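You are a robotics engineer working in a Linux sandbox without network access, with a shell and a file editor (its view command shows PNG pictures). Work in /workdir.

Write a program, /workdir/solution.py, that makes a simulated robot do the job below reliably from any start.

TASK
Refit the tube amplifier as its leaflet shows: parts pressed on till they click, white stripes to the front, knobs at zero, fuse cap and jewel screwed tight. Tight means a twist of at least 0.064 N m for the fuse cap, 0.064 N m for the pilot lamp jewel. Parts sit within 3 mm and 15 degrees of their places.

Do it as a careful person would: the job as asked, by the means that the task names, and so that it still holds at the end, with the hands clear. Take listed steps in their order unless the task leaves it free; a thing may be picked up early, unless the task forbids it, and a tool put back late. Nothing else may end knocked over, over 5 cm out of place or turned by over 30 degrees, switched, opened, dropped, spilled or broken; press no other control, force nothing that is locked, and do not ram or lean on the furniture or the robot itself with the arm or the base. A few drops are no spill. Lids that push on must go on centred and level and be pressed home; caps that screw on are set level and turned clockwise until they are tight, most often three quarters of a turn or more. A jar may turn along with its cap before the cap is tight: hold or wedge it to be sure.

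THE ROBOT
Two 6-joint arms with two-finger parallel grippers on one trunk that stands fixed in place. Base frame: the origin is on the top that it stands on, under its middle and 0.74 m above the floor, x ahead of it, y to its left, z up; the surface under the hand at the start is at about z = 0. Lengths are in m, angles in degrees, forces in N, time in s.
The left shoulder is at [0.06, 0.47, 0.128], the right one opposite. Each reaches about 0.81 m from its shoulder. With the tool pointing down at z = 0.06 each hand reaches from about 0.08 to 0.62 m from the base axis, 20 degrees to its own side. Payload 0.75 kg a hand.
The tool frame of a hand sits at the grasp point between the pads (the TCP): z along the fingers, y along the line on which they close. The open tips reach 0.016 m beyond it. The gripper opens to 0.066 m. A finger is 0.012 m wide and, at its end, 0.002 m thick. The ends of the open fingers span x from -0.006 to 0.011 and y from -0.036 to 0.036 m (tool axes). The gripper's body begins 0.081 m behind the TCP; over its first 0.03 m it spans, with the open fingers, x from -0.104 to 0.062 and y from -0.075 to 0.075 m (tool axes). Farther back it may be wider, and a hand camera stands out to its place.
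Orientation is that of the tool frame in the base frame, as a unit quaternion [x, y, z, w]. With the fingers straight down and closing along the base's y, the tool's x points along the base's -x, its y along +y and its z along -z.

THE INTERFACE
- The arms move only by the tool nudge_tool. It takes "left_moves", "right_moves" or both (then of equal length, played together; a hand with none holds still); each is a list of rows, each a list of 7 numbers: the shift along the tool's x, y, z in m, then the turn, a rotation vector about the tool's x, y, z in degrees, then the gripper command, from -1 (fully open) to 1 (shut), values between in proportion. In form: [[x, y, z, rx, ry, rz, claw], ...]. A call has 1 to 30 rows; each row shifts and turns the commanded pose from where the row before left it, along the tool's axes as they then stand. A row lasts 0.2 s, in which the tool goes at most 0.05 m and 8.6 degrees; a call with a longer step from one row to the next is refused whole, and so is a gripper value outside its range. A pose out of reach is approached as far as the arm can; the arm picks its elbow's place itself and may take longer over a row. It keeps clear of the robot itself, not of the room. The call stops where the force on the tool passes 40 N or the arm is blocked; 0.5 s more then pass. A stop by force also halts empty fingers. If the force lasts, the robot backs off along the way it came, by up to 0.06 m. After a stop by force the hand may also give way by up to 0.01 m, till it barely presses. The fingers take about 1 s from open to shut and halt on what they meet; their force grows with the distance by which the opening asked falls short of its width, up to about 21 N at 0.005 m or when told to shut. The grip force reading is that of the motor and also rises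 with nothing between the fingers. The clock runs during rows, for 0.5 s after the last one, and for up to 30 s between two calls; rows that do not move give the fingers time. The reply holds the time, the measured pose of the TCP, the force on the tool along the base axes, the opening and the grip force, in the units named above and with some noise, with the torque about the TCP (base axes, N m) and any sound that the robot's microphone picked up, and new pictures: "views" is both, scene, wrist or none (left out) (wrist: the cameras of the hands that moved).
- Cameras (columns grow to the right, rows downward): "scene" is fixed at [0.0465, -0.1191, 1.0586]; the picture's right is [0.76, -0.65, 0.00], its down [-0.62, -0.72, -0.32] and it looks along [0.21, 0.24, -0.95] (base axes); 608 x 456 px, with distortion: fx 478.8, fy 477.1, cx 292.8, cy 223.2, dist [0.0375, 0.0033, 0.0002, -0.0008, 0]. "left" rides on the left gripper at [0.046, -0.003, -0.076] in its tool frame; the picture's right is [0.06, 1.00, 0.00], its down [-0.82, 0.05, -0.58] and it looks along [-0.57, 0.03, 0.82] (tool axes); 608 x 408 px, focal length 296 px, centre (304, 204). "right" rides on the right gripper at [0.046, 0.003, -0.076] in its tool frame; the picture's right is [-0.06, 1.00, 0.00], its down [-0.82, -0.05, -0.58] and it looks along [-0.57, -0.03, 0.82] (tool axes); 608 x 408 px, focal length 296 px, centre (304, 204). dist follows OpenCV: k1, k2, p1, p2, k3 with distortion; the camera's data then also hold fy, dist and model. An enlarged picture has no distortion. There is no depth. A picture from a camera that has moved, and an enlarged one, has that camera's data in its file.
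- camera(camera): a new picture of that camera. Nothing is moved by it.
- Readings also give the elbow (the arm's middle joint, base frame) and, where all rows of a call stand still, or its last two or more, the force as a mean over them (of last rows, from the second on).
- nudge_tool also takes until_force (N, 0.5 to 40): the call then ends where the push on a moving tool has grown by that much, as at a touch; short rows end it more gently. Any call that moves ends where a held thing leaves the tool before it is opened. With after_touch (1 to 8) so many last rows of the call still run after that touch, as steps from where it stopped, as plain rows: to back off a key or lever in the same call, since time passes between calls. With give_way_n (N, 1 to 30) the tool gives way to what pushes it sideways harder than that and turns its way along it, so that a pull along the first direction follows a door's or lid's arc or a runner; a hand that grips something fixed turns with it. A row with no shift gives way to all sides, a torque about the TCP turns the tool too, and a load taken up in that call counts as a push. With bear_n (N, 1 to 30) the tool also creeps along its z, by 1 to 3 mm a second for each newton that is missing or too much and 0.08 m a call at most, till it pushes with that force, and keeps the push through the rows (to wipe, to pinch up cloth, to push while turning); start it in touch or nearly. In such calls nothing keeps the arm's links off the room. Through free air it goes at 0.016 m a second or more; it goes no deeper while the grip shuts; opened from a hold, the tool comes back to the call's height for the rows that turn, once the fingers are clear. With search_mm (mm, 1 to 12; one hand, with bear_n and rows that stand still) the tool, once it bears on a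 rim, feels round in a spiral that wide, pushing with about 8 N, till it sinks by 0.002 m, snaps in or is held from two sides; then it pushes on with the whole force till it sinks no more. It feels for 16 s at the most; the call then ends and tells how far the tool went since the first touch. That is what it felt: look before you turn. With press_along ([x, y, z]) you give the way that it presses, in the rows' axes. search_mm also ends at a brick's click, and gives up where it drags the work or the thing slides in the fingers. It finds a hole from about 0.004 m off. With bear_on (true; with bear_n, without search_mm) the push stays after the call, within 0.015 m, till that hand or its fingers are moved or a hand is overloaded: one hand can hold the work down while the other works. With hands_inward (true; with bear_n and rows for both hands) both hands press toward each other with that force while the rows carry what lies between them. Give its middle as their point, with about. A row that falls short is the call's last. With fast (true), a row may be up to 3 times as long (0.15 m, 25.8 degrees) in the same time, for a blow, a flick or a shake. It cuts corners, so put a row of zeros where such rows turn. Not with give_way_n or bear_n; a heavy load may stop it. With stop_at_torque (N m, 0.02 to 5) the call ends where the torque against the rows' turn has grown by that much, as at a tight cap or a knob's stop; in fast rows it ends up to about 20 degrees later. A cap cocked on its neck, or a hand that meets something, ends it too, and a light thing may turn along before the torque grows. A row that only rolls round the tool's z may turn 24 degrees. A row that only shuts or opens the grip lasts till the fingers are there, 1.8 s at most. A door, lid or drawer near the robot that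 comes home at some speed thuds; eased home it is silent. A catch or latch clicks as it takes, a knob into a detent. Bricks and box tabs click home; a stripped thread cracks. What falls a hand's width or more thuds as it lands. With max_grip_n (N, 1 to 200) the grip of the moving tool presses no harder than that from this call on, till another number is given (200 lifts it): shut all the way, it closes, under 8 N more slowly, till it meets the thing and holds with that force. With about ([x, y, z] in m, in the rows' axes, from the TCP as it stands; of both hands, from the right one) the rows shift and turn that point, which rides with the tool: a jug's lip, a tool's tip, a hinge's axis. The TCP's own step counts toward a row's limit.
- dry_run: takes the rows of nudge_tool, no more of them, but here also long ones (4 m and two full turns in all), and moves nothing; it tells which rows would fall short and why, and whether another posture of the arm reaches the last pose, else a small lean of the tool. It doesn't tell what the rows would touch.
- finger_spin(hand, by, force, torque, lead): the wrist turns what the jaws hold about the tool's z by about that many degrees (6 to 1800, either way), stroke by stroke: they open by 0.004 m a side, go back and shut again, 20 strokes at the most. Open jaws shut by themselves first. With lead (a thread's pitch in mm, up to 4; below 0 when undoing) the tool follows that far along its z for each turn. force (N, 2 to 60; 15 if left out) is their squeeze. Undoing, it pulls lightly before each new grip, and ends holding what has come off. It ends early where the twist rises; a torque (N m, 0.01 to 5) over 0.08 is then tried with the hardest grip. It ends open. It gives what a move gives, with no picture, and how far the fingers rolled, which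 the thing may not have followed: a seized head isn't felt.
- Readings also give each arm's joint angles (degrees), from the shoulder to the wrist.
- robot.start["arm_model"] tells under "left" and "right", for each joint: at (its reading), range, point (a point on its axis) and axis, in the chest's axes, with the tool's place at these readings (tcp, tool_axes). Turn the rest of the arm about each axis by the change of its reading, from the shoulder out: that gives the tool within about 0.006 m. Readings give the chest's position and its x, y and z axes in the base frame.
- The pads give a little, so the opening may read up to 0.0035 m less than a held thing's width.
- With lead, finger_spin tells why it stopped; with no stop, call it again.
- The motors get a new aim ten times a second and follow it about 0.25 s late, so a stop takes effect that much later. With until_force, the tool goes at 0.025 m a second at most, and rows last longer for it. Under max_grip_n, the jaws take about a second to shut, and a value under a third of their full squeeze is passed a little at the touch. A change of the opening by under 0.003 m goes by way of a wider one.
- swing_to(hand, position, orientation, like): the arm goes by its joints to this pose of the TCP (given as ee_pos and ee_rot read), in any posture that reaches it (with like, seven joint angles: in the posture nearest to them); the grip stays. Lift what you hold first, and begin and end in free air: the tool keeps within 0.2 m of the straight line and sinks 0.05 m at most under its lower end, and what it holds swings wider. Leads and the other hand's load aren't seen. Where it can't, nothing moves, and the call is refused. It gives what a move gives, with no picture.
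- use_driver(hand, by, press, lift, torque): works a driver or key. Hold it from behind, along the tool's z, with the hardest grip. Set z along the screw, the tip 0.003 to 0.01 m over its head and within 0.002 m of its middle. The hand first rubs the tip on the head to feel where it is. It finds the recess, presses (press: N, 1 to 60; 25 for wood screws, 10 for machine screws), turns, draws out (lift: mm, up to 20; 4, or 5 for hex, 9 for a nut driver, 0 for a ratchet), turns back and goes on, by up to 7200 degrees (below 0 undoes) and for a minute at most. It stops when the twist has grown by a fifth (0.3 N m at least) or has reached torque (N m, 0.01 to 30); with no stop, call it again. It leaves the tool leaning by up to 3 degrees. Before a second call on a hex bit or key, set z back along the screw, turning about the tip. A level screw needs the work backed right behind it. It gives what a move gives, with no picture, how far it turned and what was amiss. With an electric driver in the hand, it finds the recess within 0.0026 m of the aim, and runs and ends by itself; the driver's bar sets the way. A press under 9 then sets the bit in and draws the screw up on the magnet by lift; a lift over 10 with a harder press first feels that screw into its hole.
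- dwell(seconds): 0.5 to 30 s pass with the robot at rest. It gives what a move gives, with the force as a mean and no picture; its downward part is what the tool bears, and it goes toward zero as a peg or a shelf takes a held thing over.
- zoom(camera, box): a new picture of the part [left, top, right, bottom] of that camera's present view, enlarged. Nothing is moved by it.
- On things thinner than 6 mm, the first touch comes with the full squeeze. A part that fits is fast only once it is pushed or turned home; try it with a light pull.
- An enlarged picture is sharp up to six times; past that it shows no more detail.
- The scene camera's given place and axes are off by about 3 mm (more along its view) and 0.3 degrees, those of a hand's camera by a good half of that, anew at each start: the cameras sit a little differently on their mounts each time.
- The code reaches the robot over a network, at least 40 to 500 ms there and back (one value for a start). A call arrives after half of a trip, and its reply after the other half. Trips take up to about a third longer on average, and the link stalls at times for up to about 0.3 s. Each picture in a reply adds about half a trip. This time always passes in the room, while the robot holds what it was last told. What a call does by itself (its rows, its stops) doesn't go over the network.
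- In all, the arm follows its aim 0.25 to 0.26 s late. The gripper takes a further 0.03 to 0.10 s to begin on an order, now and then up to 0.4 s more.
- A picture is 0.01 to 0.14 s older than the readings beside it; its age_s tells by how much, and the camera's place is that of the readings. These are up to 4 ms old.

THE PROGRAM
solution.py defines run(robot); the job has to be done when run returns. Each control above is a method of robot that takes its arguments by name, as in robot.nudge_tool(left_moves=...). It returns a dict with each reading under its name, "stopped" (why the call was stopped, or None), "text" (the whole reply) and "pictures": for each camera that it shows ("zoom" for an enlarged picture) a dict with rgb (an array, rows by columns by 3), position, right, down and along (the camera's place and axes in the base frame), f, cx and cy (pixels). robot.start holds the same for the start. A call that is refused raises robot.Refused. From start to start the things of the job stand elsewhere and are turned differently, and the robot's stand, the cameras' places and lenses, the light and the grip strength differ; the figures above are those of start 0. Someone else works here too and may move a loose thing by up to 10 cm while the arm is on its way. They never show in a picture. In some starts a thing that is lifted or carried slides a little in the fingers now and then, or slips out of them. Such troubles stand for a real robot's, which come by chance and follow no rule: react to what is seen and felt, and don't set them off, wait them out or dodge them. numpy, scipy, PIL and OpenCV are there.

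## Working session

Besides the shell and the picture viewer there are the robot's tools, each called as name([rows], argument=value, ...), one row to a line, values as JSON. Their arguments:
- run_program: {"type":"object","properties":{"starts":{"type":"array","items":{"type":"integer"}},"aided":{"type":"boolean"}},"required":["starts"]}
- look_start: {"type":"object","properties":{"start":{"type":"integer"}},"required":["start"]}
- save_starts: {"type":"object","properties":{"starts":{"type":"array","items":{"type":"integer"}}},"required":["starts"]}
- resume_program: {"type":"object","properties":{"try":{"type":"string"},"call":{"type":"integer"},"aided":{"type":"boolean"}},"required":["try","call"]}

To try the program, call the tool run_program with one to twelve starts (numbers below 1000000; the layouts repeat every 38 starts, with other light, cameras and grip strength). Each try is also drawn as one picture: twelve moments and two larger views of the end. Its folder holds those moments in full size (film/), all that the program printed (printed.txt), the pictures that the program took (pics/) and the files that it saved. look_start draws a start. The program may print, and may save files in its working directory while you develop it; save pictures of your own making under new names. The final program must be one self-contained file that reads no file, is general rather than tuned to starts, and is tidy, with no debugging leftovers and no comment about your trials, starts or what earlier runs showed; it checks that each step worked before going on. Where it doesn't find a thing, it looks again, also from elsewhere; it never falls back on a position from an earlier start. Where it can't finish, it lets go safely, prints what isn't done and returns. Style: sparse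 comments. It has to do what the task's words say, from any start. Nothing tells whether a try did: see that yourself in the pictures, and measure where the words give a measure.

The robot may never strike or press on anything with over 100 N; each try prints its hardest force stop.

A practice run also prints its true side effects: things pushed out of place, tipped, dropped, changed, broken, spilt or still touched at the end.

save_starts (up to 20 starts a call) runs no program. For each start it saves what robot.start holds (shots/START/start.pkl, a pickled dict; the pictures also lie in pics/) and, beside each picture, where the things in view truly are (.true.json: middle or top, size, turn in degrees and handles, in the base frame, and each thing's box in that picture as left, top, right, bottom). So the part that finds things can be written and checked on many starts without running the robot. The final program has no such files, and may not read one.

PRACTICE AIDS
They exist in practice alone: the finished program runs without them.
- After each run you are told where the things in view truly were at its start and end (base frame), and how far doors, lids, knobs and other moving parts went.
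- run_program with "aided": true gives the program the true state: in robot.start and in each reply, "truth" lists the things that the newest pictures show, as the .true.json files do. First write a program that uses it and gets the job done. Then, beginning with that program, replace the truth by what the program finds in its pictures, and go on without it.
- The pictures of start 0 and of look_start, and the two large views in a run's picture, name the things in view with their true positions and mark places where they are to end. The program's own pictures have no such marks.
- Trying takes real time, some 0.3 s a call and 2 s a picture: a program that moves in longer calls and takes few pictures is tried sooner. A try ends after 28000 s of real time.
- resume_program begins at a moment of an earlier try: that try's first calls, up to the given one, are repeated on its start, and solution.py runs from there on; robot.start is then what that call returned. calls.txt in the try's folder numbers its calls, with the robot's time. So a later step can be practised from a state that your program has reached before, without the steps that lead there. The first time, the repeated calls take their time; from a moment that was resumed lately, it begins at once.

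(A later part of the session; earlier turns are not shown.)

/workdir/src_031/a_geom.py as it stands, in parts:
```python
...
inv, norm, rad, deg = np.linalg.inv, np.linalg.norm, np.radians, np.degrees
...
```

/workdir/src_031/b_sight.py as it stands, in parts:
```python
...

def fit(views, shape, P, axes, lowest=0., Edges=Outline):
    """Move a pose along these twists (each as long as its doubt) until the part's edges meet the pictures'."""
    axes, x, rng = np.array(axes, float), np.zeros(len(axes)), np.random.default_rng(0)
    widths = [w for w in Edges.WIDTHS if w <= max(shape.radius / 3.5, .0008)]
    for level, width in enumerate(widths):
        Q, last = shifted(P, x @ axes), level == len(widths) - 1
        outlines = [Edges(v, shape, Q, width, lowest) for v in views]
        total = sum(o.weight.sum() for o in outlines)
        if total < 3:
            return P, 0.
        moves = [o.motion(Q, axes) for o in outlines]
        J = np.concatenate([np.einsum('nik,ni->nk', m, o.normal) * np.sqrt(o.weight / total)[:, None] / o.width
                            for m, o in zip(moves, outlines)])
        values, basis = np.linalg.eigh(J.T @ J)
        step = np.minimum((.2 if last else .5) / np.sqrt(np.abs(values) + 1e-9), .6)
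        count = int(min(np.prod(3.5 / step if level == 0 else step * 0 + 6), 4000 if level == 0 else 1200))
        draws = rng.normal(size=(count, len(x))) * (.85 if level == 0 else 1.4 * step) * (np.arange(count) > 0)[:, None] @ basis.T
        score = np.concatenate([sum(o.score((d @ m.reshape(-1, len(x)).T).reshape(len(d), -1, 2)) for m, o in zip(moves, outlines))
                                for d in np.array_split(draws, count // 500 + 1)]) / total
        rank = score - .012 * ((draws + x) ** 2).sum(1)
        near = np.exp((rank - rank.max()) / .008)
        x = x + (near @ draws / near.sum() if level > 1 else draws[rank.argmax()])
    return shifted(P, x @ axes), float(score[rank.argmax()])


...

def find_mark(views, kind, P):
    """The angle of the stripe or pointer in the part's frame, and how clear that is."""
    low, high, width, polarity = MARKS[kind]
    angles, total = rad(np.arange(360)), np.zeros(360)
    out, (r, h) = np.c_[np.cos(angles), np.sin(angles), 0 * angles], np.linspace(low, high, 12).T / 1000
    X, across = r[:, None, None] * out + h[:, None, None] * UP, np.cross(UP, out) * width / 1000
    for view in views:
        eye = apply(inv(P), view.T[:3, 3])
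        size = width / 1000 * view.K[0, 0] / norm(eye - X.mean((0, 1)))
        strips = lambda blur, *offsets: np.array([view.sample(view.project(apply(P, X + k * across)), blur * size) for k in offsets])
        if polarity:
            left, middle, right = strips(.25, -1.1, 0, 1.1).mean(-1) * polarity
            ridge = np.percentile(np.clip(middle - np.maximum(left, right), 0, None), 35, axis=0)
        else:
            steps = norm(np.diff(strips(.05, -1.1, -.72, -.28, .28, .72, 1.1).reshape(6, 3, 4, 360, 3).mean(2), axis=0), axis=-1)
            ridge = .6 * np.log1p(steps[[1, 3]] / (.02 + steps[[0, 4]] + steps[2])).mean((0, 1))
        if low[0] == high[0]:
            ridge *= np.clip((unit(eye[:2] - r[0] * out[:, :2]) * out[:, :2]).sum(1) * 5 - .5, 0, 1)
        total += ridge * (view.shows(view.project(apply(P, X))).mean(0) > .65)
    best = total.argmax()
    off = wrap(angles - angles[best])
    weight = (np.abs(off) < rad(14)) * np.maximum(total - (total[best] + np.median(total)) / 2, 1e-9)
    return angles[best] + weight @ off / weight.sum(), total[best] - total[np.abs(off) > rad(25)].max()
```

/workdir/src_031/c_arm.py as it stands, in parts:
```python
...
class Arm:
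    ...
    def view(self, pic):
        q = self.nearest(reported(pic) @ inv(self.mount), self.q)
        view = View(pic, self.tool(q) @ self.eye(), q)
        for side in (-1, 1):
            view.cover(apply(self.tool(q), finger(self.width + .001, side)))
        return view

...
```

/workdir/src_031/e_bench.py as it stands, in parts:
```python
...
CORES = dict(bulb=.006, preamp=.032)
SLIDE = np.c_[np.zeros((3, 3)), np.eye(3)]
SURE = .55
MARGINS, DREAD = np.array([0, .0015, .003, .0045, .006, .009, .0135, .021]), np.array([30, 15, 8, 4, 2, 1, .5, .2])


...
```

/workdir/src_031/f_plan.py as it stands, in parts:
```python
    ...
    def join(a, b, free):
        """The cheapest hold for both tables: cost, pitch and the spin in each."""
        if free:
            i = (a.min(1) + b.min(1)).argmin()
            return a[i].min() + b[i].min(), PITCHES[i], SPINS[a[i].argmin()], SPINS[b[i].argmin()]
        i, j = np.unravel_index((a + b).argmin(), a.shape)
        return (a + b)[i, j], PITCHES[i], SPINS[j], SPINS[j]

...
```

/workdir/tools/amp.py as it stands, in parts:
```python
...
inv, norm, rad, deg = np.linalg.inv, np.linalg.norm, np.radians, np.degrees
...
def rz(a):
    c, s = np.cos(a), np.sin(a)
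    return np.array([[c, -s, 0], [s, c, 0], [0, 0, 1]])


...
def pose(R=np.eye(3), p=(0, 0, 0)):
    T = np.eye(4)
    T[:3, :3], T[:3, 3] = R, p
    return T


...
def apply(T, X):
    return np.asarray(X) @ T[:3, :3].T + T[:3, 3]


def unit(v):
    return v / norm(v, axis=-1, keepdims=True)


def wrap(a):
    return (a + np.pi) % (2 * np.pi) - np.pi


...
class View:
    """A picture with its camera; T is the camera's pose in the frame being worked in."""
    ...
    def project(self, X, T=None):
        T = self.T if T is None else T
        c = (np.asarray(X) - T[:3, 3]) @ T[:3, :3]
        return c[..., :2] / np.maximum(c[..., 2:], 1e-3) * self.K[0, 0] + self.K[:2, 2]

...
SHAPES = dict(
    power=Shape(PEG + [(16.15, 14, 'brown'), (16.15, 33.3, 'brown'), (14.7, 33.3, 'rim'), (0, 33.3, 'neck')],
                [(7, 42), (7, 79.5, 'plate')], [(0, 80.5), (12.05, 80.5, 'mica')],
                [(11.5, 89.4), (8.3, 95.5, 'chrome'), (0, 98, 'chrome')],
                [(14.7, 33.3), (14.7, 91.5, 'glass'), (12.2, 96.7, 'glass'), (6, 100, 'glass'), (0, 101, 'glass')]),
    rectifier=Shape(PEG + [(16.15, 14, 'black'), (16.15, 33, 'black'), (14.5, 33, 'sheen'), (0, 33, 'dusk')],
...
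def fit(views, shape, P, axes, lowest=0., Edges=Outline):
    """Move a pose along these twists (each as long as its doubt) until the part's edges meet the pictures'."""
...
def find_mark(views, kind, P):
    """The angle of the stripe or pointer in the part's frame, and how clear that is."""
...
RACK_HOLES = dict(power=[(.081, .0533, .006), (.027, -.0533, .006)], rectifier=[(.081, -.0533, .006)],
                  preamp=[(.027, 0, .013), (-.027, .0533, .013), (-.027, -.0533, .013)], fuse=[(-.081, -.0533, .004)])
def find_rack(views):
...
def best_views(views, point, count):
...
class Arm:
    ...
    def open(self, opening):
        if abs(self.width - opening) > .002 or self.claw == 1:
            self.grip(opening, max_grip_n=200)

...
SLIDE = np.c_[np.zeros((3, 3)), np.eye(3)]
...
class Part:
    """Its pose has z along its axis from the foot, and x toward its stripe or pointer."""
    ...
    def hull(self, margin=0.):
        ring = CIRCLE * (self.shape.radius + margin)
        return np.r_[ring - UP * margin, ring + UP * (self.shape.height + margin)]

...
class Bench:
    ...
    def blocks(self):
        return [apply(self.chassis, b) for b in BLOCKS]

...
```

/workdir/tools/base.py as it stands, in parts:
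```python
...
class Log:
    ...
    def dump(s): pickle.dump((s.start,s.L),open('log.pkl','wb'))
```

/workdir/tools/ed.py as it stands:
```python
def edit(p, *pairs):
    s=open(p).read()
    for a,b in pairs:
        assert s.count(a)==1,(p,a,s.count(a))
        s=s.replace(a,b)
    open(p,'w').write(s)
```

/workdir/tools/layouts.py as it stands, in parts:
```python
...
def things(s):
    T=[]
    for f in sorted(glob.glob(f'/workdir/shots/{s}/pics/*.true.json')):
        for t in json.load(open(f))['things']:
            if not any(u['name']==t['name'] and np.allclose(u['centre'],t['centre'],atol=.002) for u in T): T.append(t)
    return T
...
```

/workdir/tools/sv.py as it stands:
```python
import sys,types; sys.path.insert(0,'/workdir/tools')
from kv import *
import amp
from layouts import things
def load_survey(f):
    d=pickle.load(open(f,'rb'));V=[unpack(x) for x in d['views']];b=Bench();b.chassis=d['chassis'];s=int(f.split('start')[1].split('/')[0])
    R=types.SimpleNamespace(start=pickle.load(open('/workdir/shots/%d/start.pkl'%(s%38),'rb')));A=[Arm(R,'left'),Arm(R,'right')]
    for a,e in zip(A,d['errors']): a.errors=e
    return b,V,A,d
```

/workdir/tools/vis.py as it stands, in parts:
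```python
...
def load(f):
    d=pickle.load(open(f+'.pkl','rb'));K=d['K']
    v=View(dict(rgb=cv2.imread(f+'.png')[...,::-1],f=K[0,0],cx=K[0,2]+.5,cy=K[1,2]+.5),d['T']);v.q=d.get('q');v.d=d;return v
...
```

View /workdir/tmp/a.png

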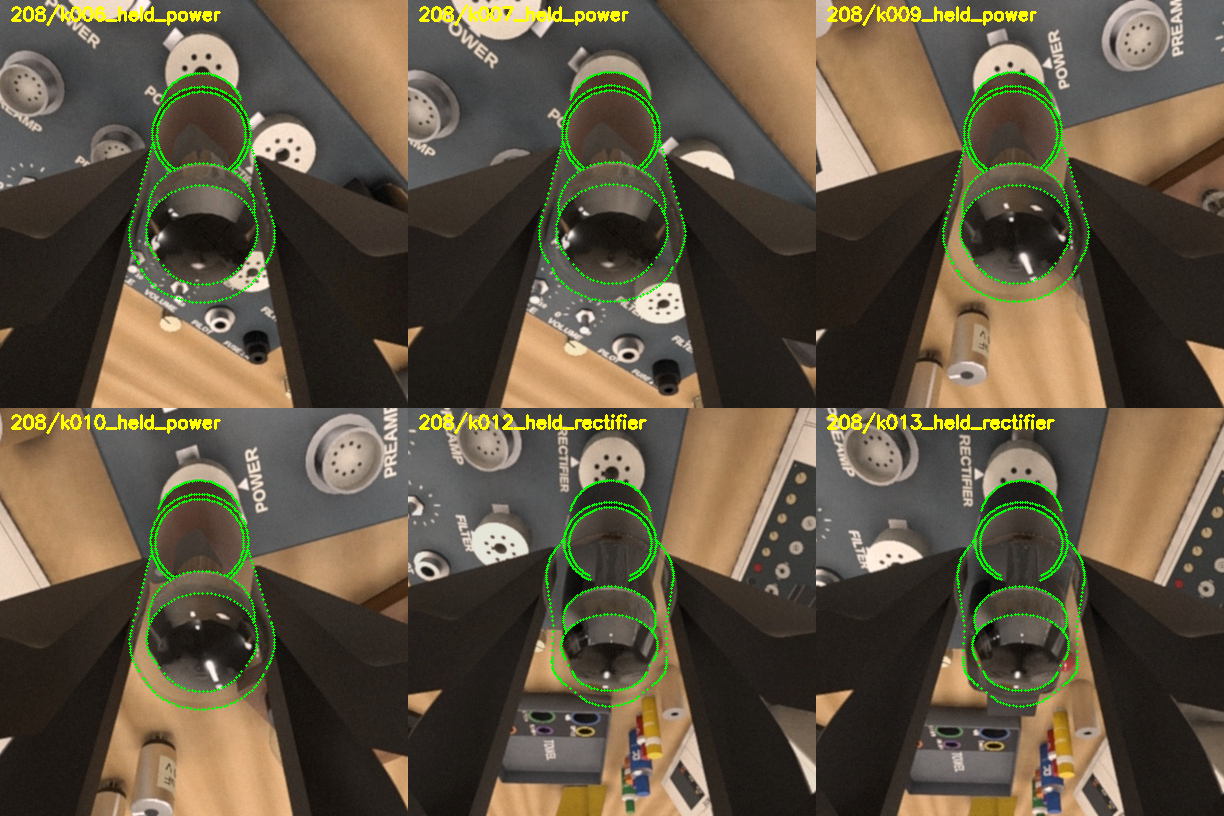

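```bash
cd /workdir && cat > tmp/mk3.py <<'E'
import sys; sys.path.insert(0,'/workdir/tools')
from sv import *
out={}
for f in sorted(glob.glob('runs/03[01]_start*/k001_survey.pkl')):
    b,V,A,d=load_survey(f);s=int(f.split('start')[1].split('/')[0])
    for v in V: v.blocks=b.blocks()
    rack=find_rack(V);rows=[]
    for kind,name in (('power','power tube'),('rectifier','rectifier tube')):
        for hole in RACK_HOLES[kind]:
            part=Part(kind,rack@pose(p=hole));T=[t for t in things(s%38) if t['name']==name and norm(np.array(t['centre'][:2])-part.pose[:2,3])<.02]
            if not T: continue
            W=best_views(V,part.middle,14);crops=[]
            for v in W:
                U=v.project(apply(part.pose,part.hull(.02)));lo=np.maximum(U.min(0).astype(int),0)//4*4;hi=np.minimum(U.max(0).astype(int),v.rgb.shape[1::-1])
                w=View(dict(rgb=v.rgb[lo[1]:hi[1],lo[0]:hi[0]],f=v.K[0,0],cx=v.K[0,2]+.5-lo[0],cy=v.K[1,2]+.5-lo[1]),v.T);w.floor=v.floor;w.open=v.open[lo[1]//4:,lo[0]//4:][:w.open.shape[0],:w.open.shape[1]].copy();crops.append(w)
            rows.append((kind,hole,part.pose,rad(T[0]['yaw']-90),crops))
    out[s]=rows
pickle.dump(out,open('tmp/marks.pkl','wb'))
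E
python tmp/mk3.py; cat > tmp/mk4.py <<'E'
import sys; sys.path.insert(0,'/workdir/tools')
from amp import *
D=pickle.load(open('tmp/marks.pkl','rb'))
def err(P,a,true): return deg(wrap(np.arctan2(P[1,0],P[0,0])+a-true))
if __name__=='__main__':
  for s,rows in D.items():
    txt='%d'%s
    for kind,hole,P,true,W in rows:
        a,c=find_mark(W,kind,P);txt+=' | %s %5.1f (%.1f)'%(kind[0],err(P,a,true),c)
        Q=P@pose(rz(a));es=[]
        for v in W:
            if unit((v.T[:3,3]-Q[:3,3])*[1,1,0])@Q[:3,0]<.5: continue
            F,sc=fit([v],SHAPES[kind],Q,SLIDE*[[.002],[.002],[.001]],.014);b,c=find_mark([v],kind,F)
            if c>.1 and abs(wrap(b))<rad(25): es.append(err(F,b,true))
        txt+=' n%d %5.1f'%(len(es),np.median(es) if es else 99)
    print(txt)
E
python tmp/mk4.py
```

```text
124 | p   2.1 (4.3) n7   0.3 | p  -2.2 (1.2) n3  -0.7 | r   0.6 (9.3) n11   1.1
126 | p  -0.0 (4.0) n7  -0.7 | p  -2.2 (1.5) n2  -0.7 | r   0.2 (6.1) n7  -0.5
127 | p   3.9 (2.7) n8   0.4 | p  -2.6 (4.1) n9  -0.3 | r   5.6 (4.0) n7   1.5
128 | p  -1.6 (3.3) n7  -0.4 | p  -5.4 (2.7) n7  -1.5 | r  -3.3 (7.4) n8   0.6
130 | p  -0.0 (6.1) n7  -0.9 | p  -3.2 (3.6) n5  -1.3 | r  -0.7 (8.3) n9  -0.1
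131 | p   2.4 (5.0) n9  -0.1 | p  -3.1 (2.9) n6  -2.0 | r   3.7 (4.1) n8   1.2
137 | p   4.9 (2.6) n7  -1.0 | p   0.4 (1.4) n3  -1.1 | r   2.7 (9.5) n11   1.0
143 | p  -0.6 (3.2) n6  -1.0 | p  -1.6 (1.7) n2  -0.3 | r   0.6 (7.2) n8   0.0
153 | p   2.8 (2.4) n6  -1.0 | p  -2.3 (1.6) n4  -0.1 | r   2.7 (5.7) n8   1.0
158 | p  -1.9 (3.1) n8  -0.2 | p  -6.6 (3.0) n5  -0.9 | r  -1.0 (5.4) n10   0.9
161 | p   4.2 (3.9) n6   0.5 | p  -0.4 (1.6) n4  -0.6 | r   2.3 (3.8) n6   1.1
163 | p   0.2 (4.7) n8  -0.1 | p  -2.5 (1.2) n3   1.1 | r  -0.6 (7.6) n13   0.7
191 | p   7.6 (1.7) n5  -0.4 | p   0.8 (2.3) n5   0.2 | r   5.5 (7.2) n8   1.0
196 | p   3.4 (4.4) n8  -0.8 | p  -1.8 (1.9) n2  -1.1 | r   3.3 (6.1) n7   0.5
199 | p  -2.1 (4.5) n8  -0.2 | p  -4.5 (0.7) n2   0.9 | r   0.7 (4.7) n7   0.6
200 | p  -1.4 (6.0) n7  -0.2 | p  -2.4 (1.2) n3  -0.8 | r  -0.7 (13.9) n12   0.7
201 | p  -1.9 (4.8) n8  -0.2 | p  -4.5 (1.6) n3   0.6 | r  -1.0 (7.8) n12   0.2
202 | p   1.5 (6.6) n8  -0.9 | p  -1.9 (2.1) n2  -0.8 | r   0.4 (7.7) n8  -0.1
203 | p   1.3 (3.8) n8   0.2 | p  -4.9 (4.8) n9  -0.1 | r   5.2 (3.3) n8   1.5
204 | p  -2.7 (4.0) n8  -0.4 | p  -4.3 (1.9) n4  -0.9 | r  -2.6 (8.4) n8   0.5
206 | p   0.1 (5.0) n8  -1.2 | p  -4.0 (2.8) n3  -1.2 | r  -0.2 (7.1) n8  -0.1
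207 | p  -1.9 (5.4) n8  -0.2 | p  -4.7 (1.4) n4  -1.0 | r  -0.8 (5.9) n7   0.5
208 | p  -1.1 (3.4) n9   0.2 | p -14.3 (0.6) n1  -1.2 | r   0.4 (6.7) n7   0.7
219 | p  -2.6 (1.9) n6  -0.9 | p  -5.8 (1.1) n2  -0.2 | r  -1.3 (7.7) n9   0.2
```

```bash
cd /workdir && python - <<'E'
import sys; sys.path.insert(0,'tools')
from ed import edit
edit('src/b_sight.py',
('''def find_mark(views, kind, P):
    """The angle of the stripe or pointer in the part's frame, and how clear that is."""''','''def find_mark(views, kind, near):
    """The angle of the stripe or pointer in the frame of a part near this pose, and how clear that is."""'''),
('''    for view in views:
        eye = apply(inv(P), view.T[:3, 3])
        size =''','''    for view in views:
        P = fit([view], SHAPES[kind], near, SLIDE * [[.002], [.002], [.001]], .014)[0] if low[0] == high[0] else near
        eye = apply(inv(P), view.T[:3, 3])
        size ='''),
("def fit(views, shape, P, axes","SLIDE = np.c_[np.zeros((3, 3)), np.eye(3)]\n\n\ndef fit(views, shape, P, axes"))
edit('src/e_bench.py',("SLIDE = np.c_[np.zeros((3, 3)), np.eye(3)]\n",""))
E
sh tools/mk.sh; cat > tmp/mk5.py <<'E'
import sys; sys.path.insert(0,'/workdir/tmp')
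from mk4 import *
t0=time.time()
for s,rows in D.items():
    print(s,' | '.join('%5.1f (%.1f)'%(err(P,a,true),c) for kind,hole,P,true,W in rows for a,c in [find_mark(W,kind,P)]),end='   ' if s%2 else '\n')
print(time.time()-t0)
E
python tmp/mk5.py; awk '/===== jewel 0/{n++} n==1' runs/031_start202/dev.txt | cut -c1-130 | head -24; awk '/===== shield 2/{n++} n>=1' runs/031_start204/dev.txt | cut -c1-130 | head -60
```

```text
124   0.5 (4.4) |   0.0 (1.3) |   1.4 (10.1)
126  -0.8 (4.2) |  -0.7 (1.6) |  -0.5 (7.1)
127   0.7 (5.6) |  -0.5 (7.3) |   1.2 (5.3)   128  -0.1 (4.3) |  -1.2 (5.6) |   0.4 (7.7)
130  -1.0 (6.1) |  -1.3 (3.7) |  -0.1 (8.9)
131  -0.1 (7.8) |  -1.4 (4.4) |   0.9 (6.4)   137  -0.6 (3.6) |  -0.1 (1.7) |   1.1 (10.2)   143  -0.9 (4.6) |  -4.0 (1.3) |   0.2 (7.4)   153  -0.8 (3.4) |  -0.1 (1.9) |   0.9 (6.7)   158  -0.7 (4.9) |  -0.9 (3.4) |   0.9 (6.9)
161   0.5 (4.1) |  -0.5 (2.1) |   1.1 (4.2)   163  -0.0 (5.5) |  -0.5 (1.8) |   0.7 (12.2)   191  -0.7 (3.0) |   0.2 (3.4) |   1.1 (7.6)   196  -0.6 (5.8) |  -1.4 (1.6) |   0.5 (6.3)
199  -0.3 (5.5) |   0.2 (1.0) |   0.4 (7.0)   200   0.4 (6.2) |  -0.3 (2.2) |   1.0 (14.7)
201  -0.2 (5.3) |  -0.5 (1.8) |   0.6 (12.5)   202  -0.8 (7.0) |  -0.8 (2.2) |  -0.4 (8.1)
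203   0.4 (5.9) |  -0.3 (7.8) |   1.2 (5.6)   204  -0.4 (5.1) |  -0.9 (3.3) |   0.5 (8.5)
206  -1.2 (5.4) |  -1.3 (2.5) |  -0.1 (7.3)
207  -0.3 (6.6) |  -0.9 (3.3) |   0.5 (7.5)   208   0.3 (4.9) |  -1.8 (0.8) |   0.9 (7.3)
219  -1.0 (3.6) |  -4.6 (1.1) |   0.0 (8.7)   25.15385913848877
===== jewel 0 right cost 24.8 pitch 48 [ 0.5  -0.04  0.  ] stage  t 1078
examine jewel [0.   0.11 0.37 0.36] score 0.44
grip jewel w 21.8 [-0.29 -0.2   0.42  0.44 -1.07 -1.83]
refit [-0.24  0.61 -0.   -0.21 -0.71  0.06] wide 0.47 score 0.47
hover [-0.09 -0.09  0.01 -0.32 -0.83 -1.2 ]
set down short 3.9
===== shield 2 right cost 6.8 pitch -8 [ 0.51 -0.11  0.  ] stage  t 1104
examine shield [ 0.    0.04 -0.96  1.16] score 0.78
grip shield w 27.0 [ 0.17 -0.02  0.3   0.23  0.95  0.  ]
refit [ 0.   -0.04 -0.   -1.67 -0.56  0.33] wide 0.86 score 0.85
hover [-0.23  0.01  0.23 -0.1  -0.14 -1.9 ]
set down short 3.9
===== shield 2 left cost 1.7 pitch 0 [ 0.16 -0.    0.  ]   t 1148
examine shield [ 0.    0.05 -1.38 -0.18] score 0.86
grip shield w 27.0 [-0.08 -0.13  0.35  0.37 -0.24 -1.61]
pnp [ 0.16 -0.17 -0.27]
refit [ 0.02 -0.42  0.   -0.41 -0.19  0.29] wide 0.71 score 0.71
pnp [ 0.18 -0.11 -0.44]
refit [-0.02 -0.01 -0.   -0.01 -0.    0.01] wide 0.74 score 0.74
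hover [-0.48  0.16  0.08 -0.39  0.33  1.98]
hover [ 0.06 -0.16 -0.02 -0.39  0.43  0.39]
hover [-0.11 -0.28 -0.07  0.26 -0.25  0.24]
  !! t1194  heard: pop
hover [-0.19  0.22  0.09  0.02  0.16 -2.94]
hover [ 0.01 -0.02 -0.27  0.19  0.19 -1.41]
TROUBLE a part has come loose
refit [ 0.01  0.09 -0.    0.12  0.01 -0.1 ] wide 0.84 score 0.85
hover [ 0.31 -0.05 -0.03  0.15  0.08  1.05]
set down short 3.0
===== shield 2 left cost 1.7 pitch 0 [ 0.16 -0.    0.  ]   t 1231
examine shield [ 0.   -0.54 -0.27 -0.44] score 0.87
grip shield w 27.6 [-0.25  0.32  0.42 -0.28 -0.84  0.44]
pnp [ 0.05 -0.04 -0.22]
refit [-0.02 -0.28  0.   -0.05 -0.13 -0.45] wide 0.74 score 0.74
pnp [ 0.29 -0.15 -0.25]
refit [ 0.03 -0.01  0.    0.01 -0.03 -0.05] wide 0.75 score 0.75
hover [ 0.22 -0.42 -0.22  0.27  0.28 -0.02]
hover [-0.02  0.12  0.07  0.52 -0.07 -1.55]
hover [ 0.34 -0.11 -0.06 -0.41  0.73 -1.45]
hover [-0.05 -0.02 -0.07  0.17  0.04 -1.68]
hover [ 0.44 -0.3  -0.16  0.3   0.28 -0.23]
rest [ 0.33 -0.41 -0.12  0.66 -0.32 17.42]
tap short 0.4
  !! t1293  heard: snap
press 0 0.2 ['snap']
done shield loosened 0 t 1296 cpu 91
===== bulb 0 right cost 0.7 pitch 0 [ 0.15 -0.1   0.  ]   t 1296
examine bulb [ 0.   -1.05 -0.82 -0.55] score 0.79
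grip bulb w 10.8 [ 0.08 -0.08  0.18  0.41 -0.42 -1.  ]
pnp [-0.13 -0.71 -0.31]
refit [-0.13  0.08 -0.   -1.23 -0.6  -0.41] wide 0.67 score 0.67
pnp [-0.07 -0.8  -0.48]
refit [-0.04  0.22 -0.    0.01  0.01  0.05] wide 0.66 score 0.66
hover [-0.14  0.07 -0.16  0.18 -0.38 -1.55]
plunge 0 aim [0. 0.] at [-1.54  1.06] depth 5.8
  !! t1332  heard: snap
press 0 0.0 ['snap']
rest [-0.05  0.13  0.27 -1.79  1.64  0.  ]
done bulb loosened 0 t 1336 cpu 93
===== fuse 0 left cost 17.3 pitch -32 [0.31 0.17 0.  ]   t 1336
examine fuse [0.   0.96 3.49 0.87] score 0.73
grip fuse w 4.8 [-1.42  1.56  2.67  0.23  0.2  -0.31]
pnp None
refit [-1.2   0.63  0.    1.13  0.22 -0.4 ] wide 0.55 score 0.54
pnp None
refit [-1.25  0.18  0.    0.4   0.58 -0.65] wide 0.63 score 0.67
```

```bash
cd /workdir && ls && wc -l src/*.py && grep -n "knock" src/*.py
```

```text
pics
runs
shots
solution.py
src
src_027
src_029
src_030
src_031
start0
tmp
tools
   139 src/a_geom.py
   243 src/b_print.py
    95 src/b_shape.py
   118 src/b_sight.py
   170 src/b_spot.py
   254 src/c_arm.py
   130 src/d_cell.py
   259 src/e_bench.py
   149 src/f_plan.py
   500 src/g_job.py
    61 src/z_dev.py
  2118 total
src/c_arm.py:24:        self.sounds, self.knock = [], None
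src/c_arm.py:47:                self.knock = self.tool()
src/g_job.py:273:        """Press home again what has been knocked loose, trying first what was nearest to the hand."""
src/g_job.py:274:        if self.loosened() > 0 and self.arm is not None and self.arm.knock is not None:
src/g_job.py:275:            points = apply(self.arm.knock, np.r_[hand_points(.03), UP * np.arange(0, .07, .01)[:, None]])
```

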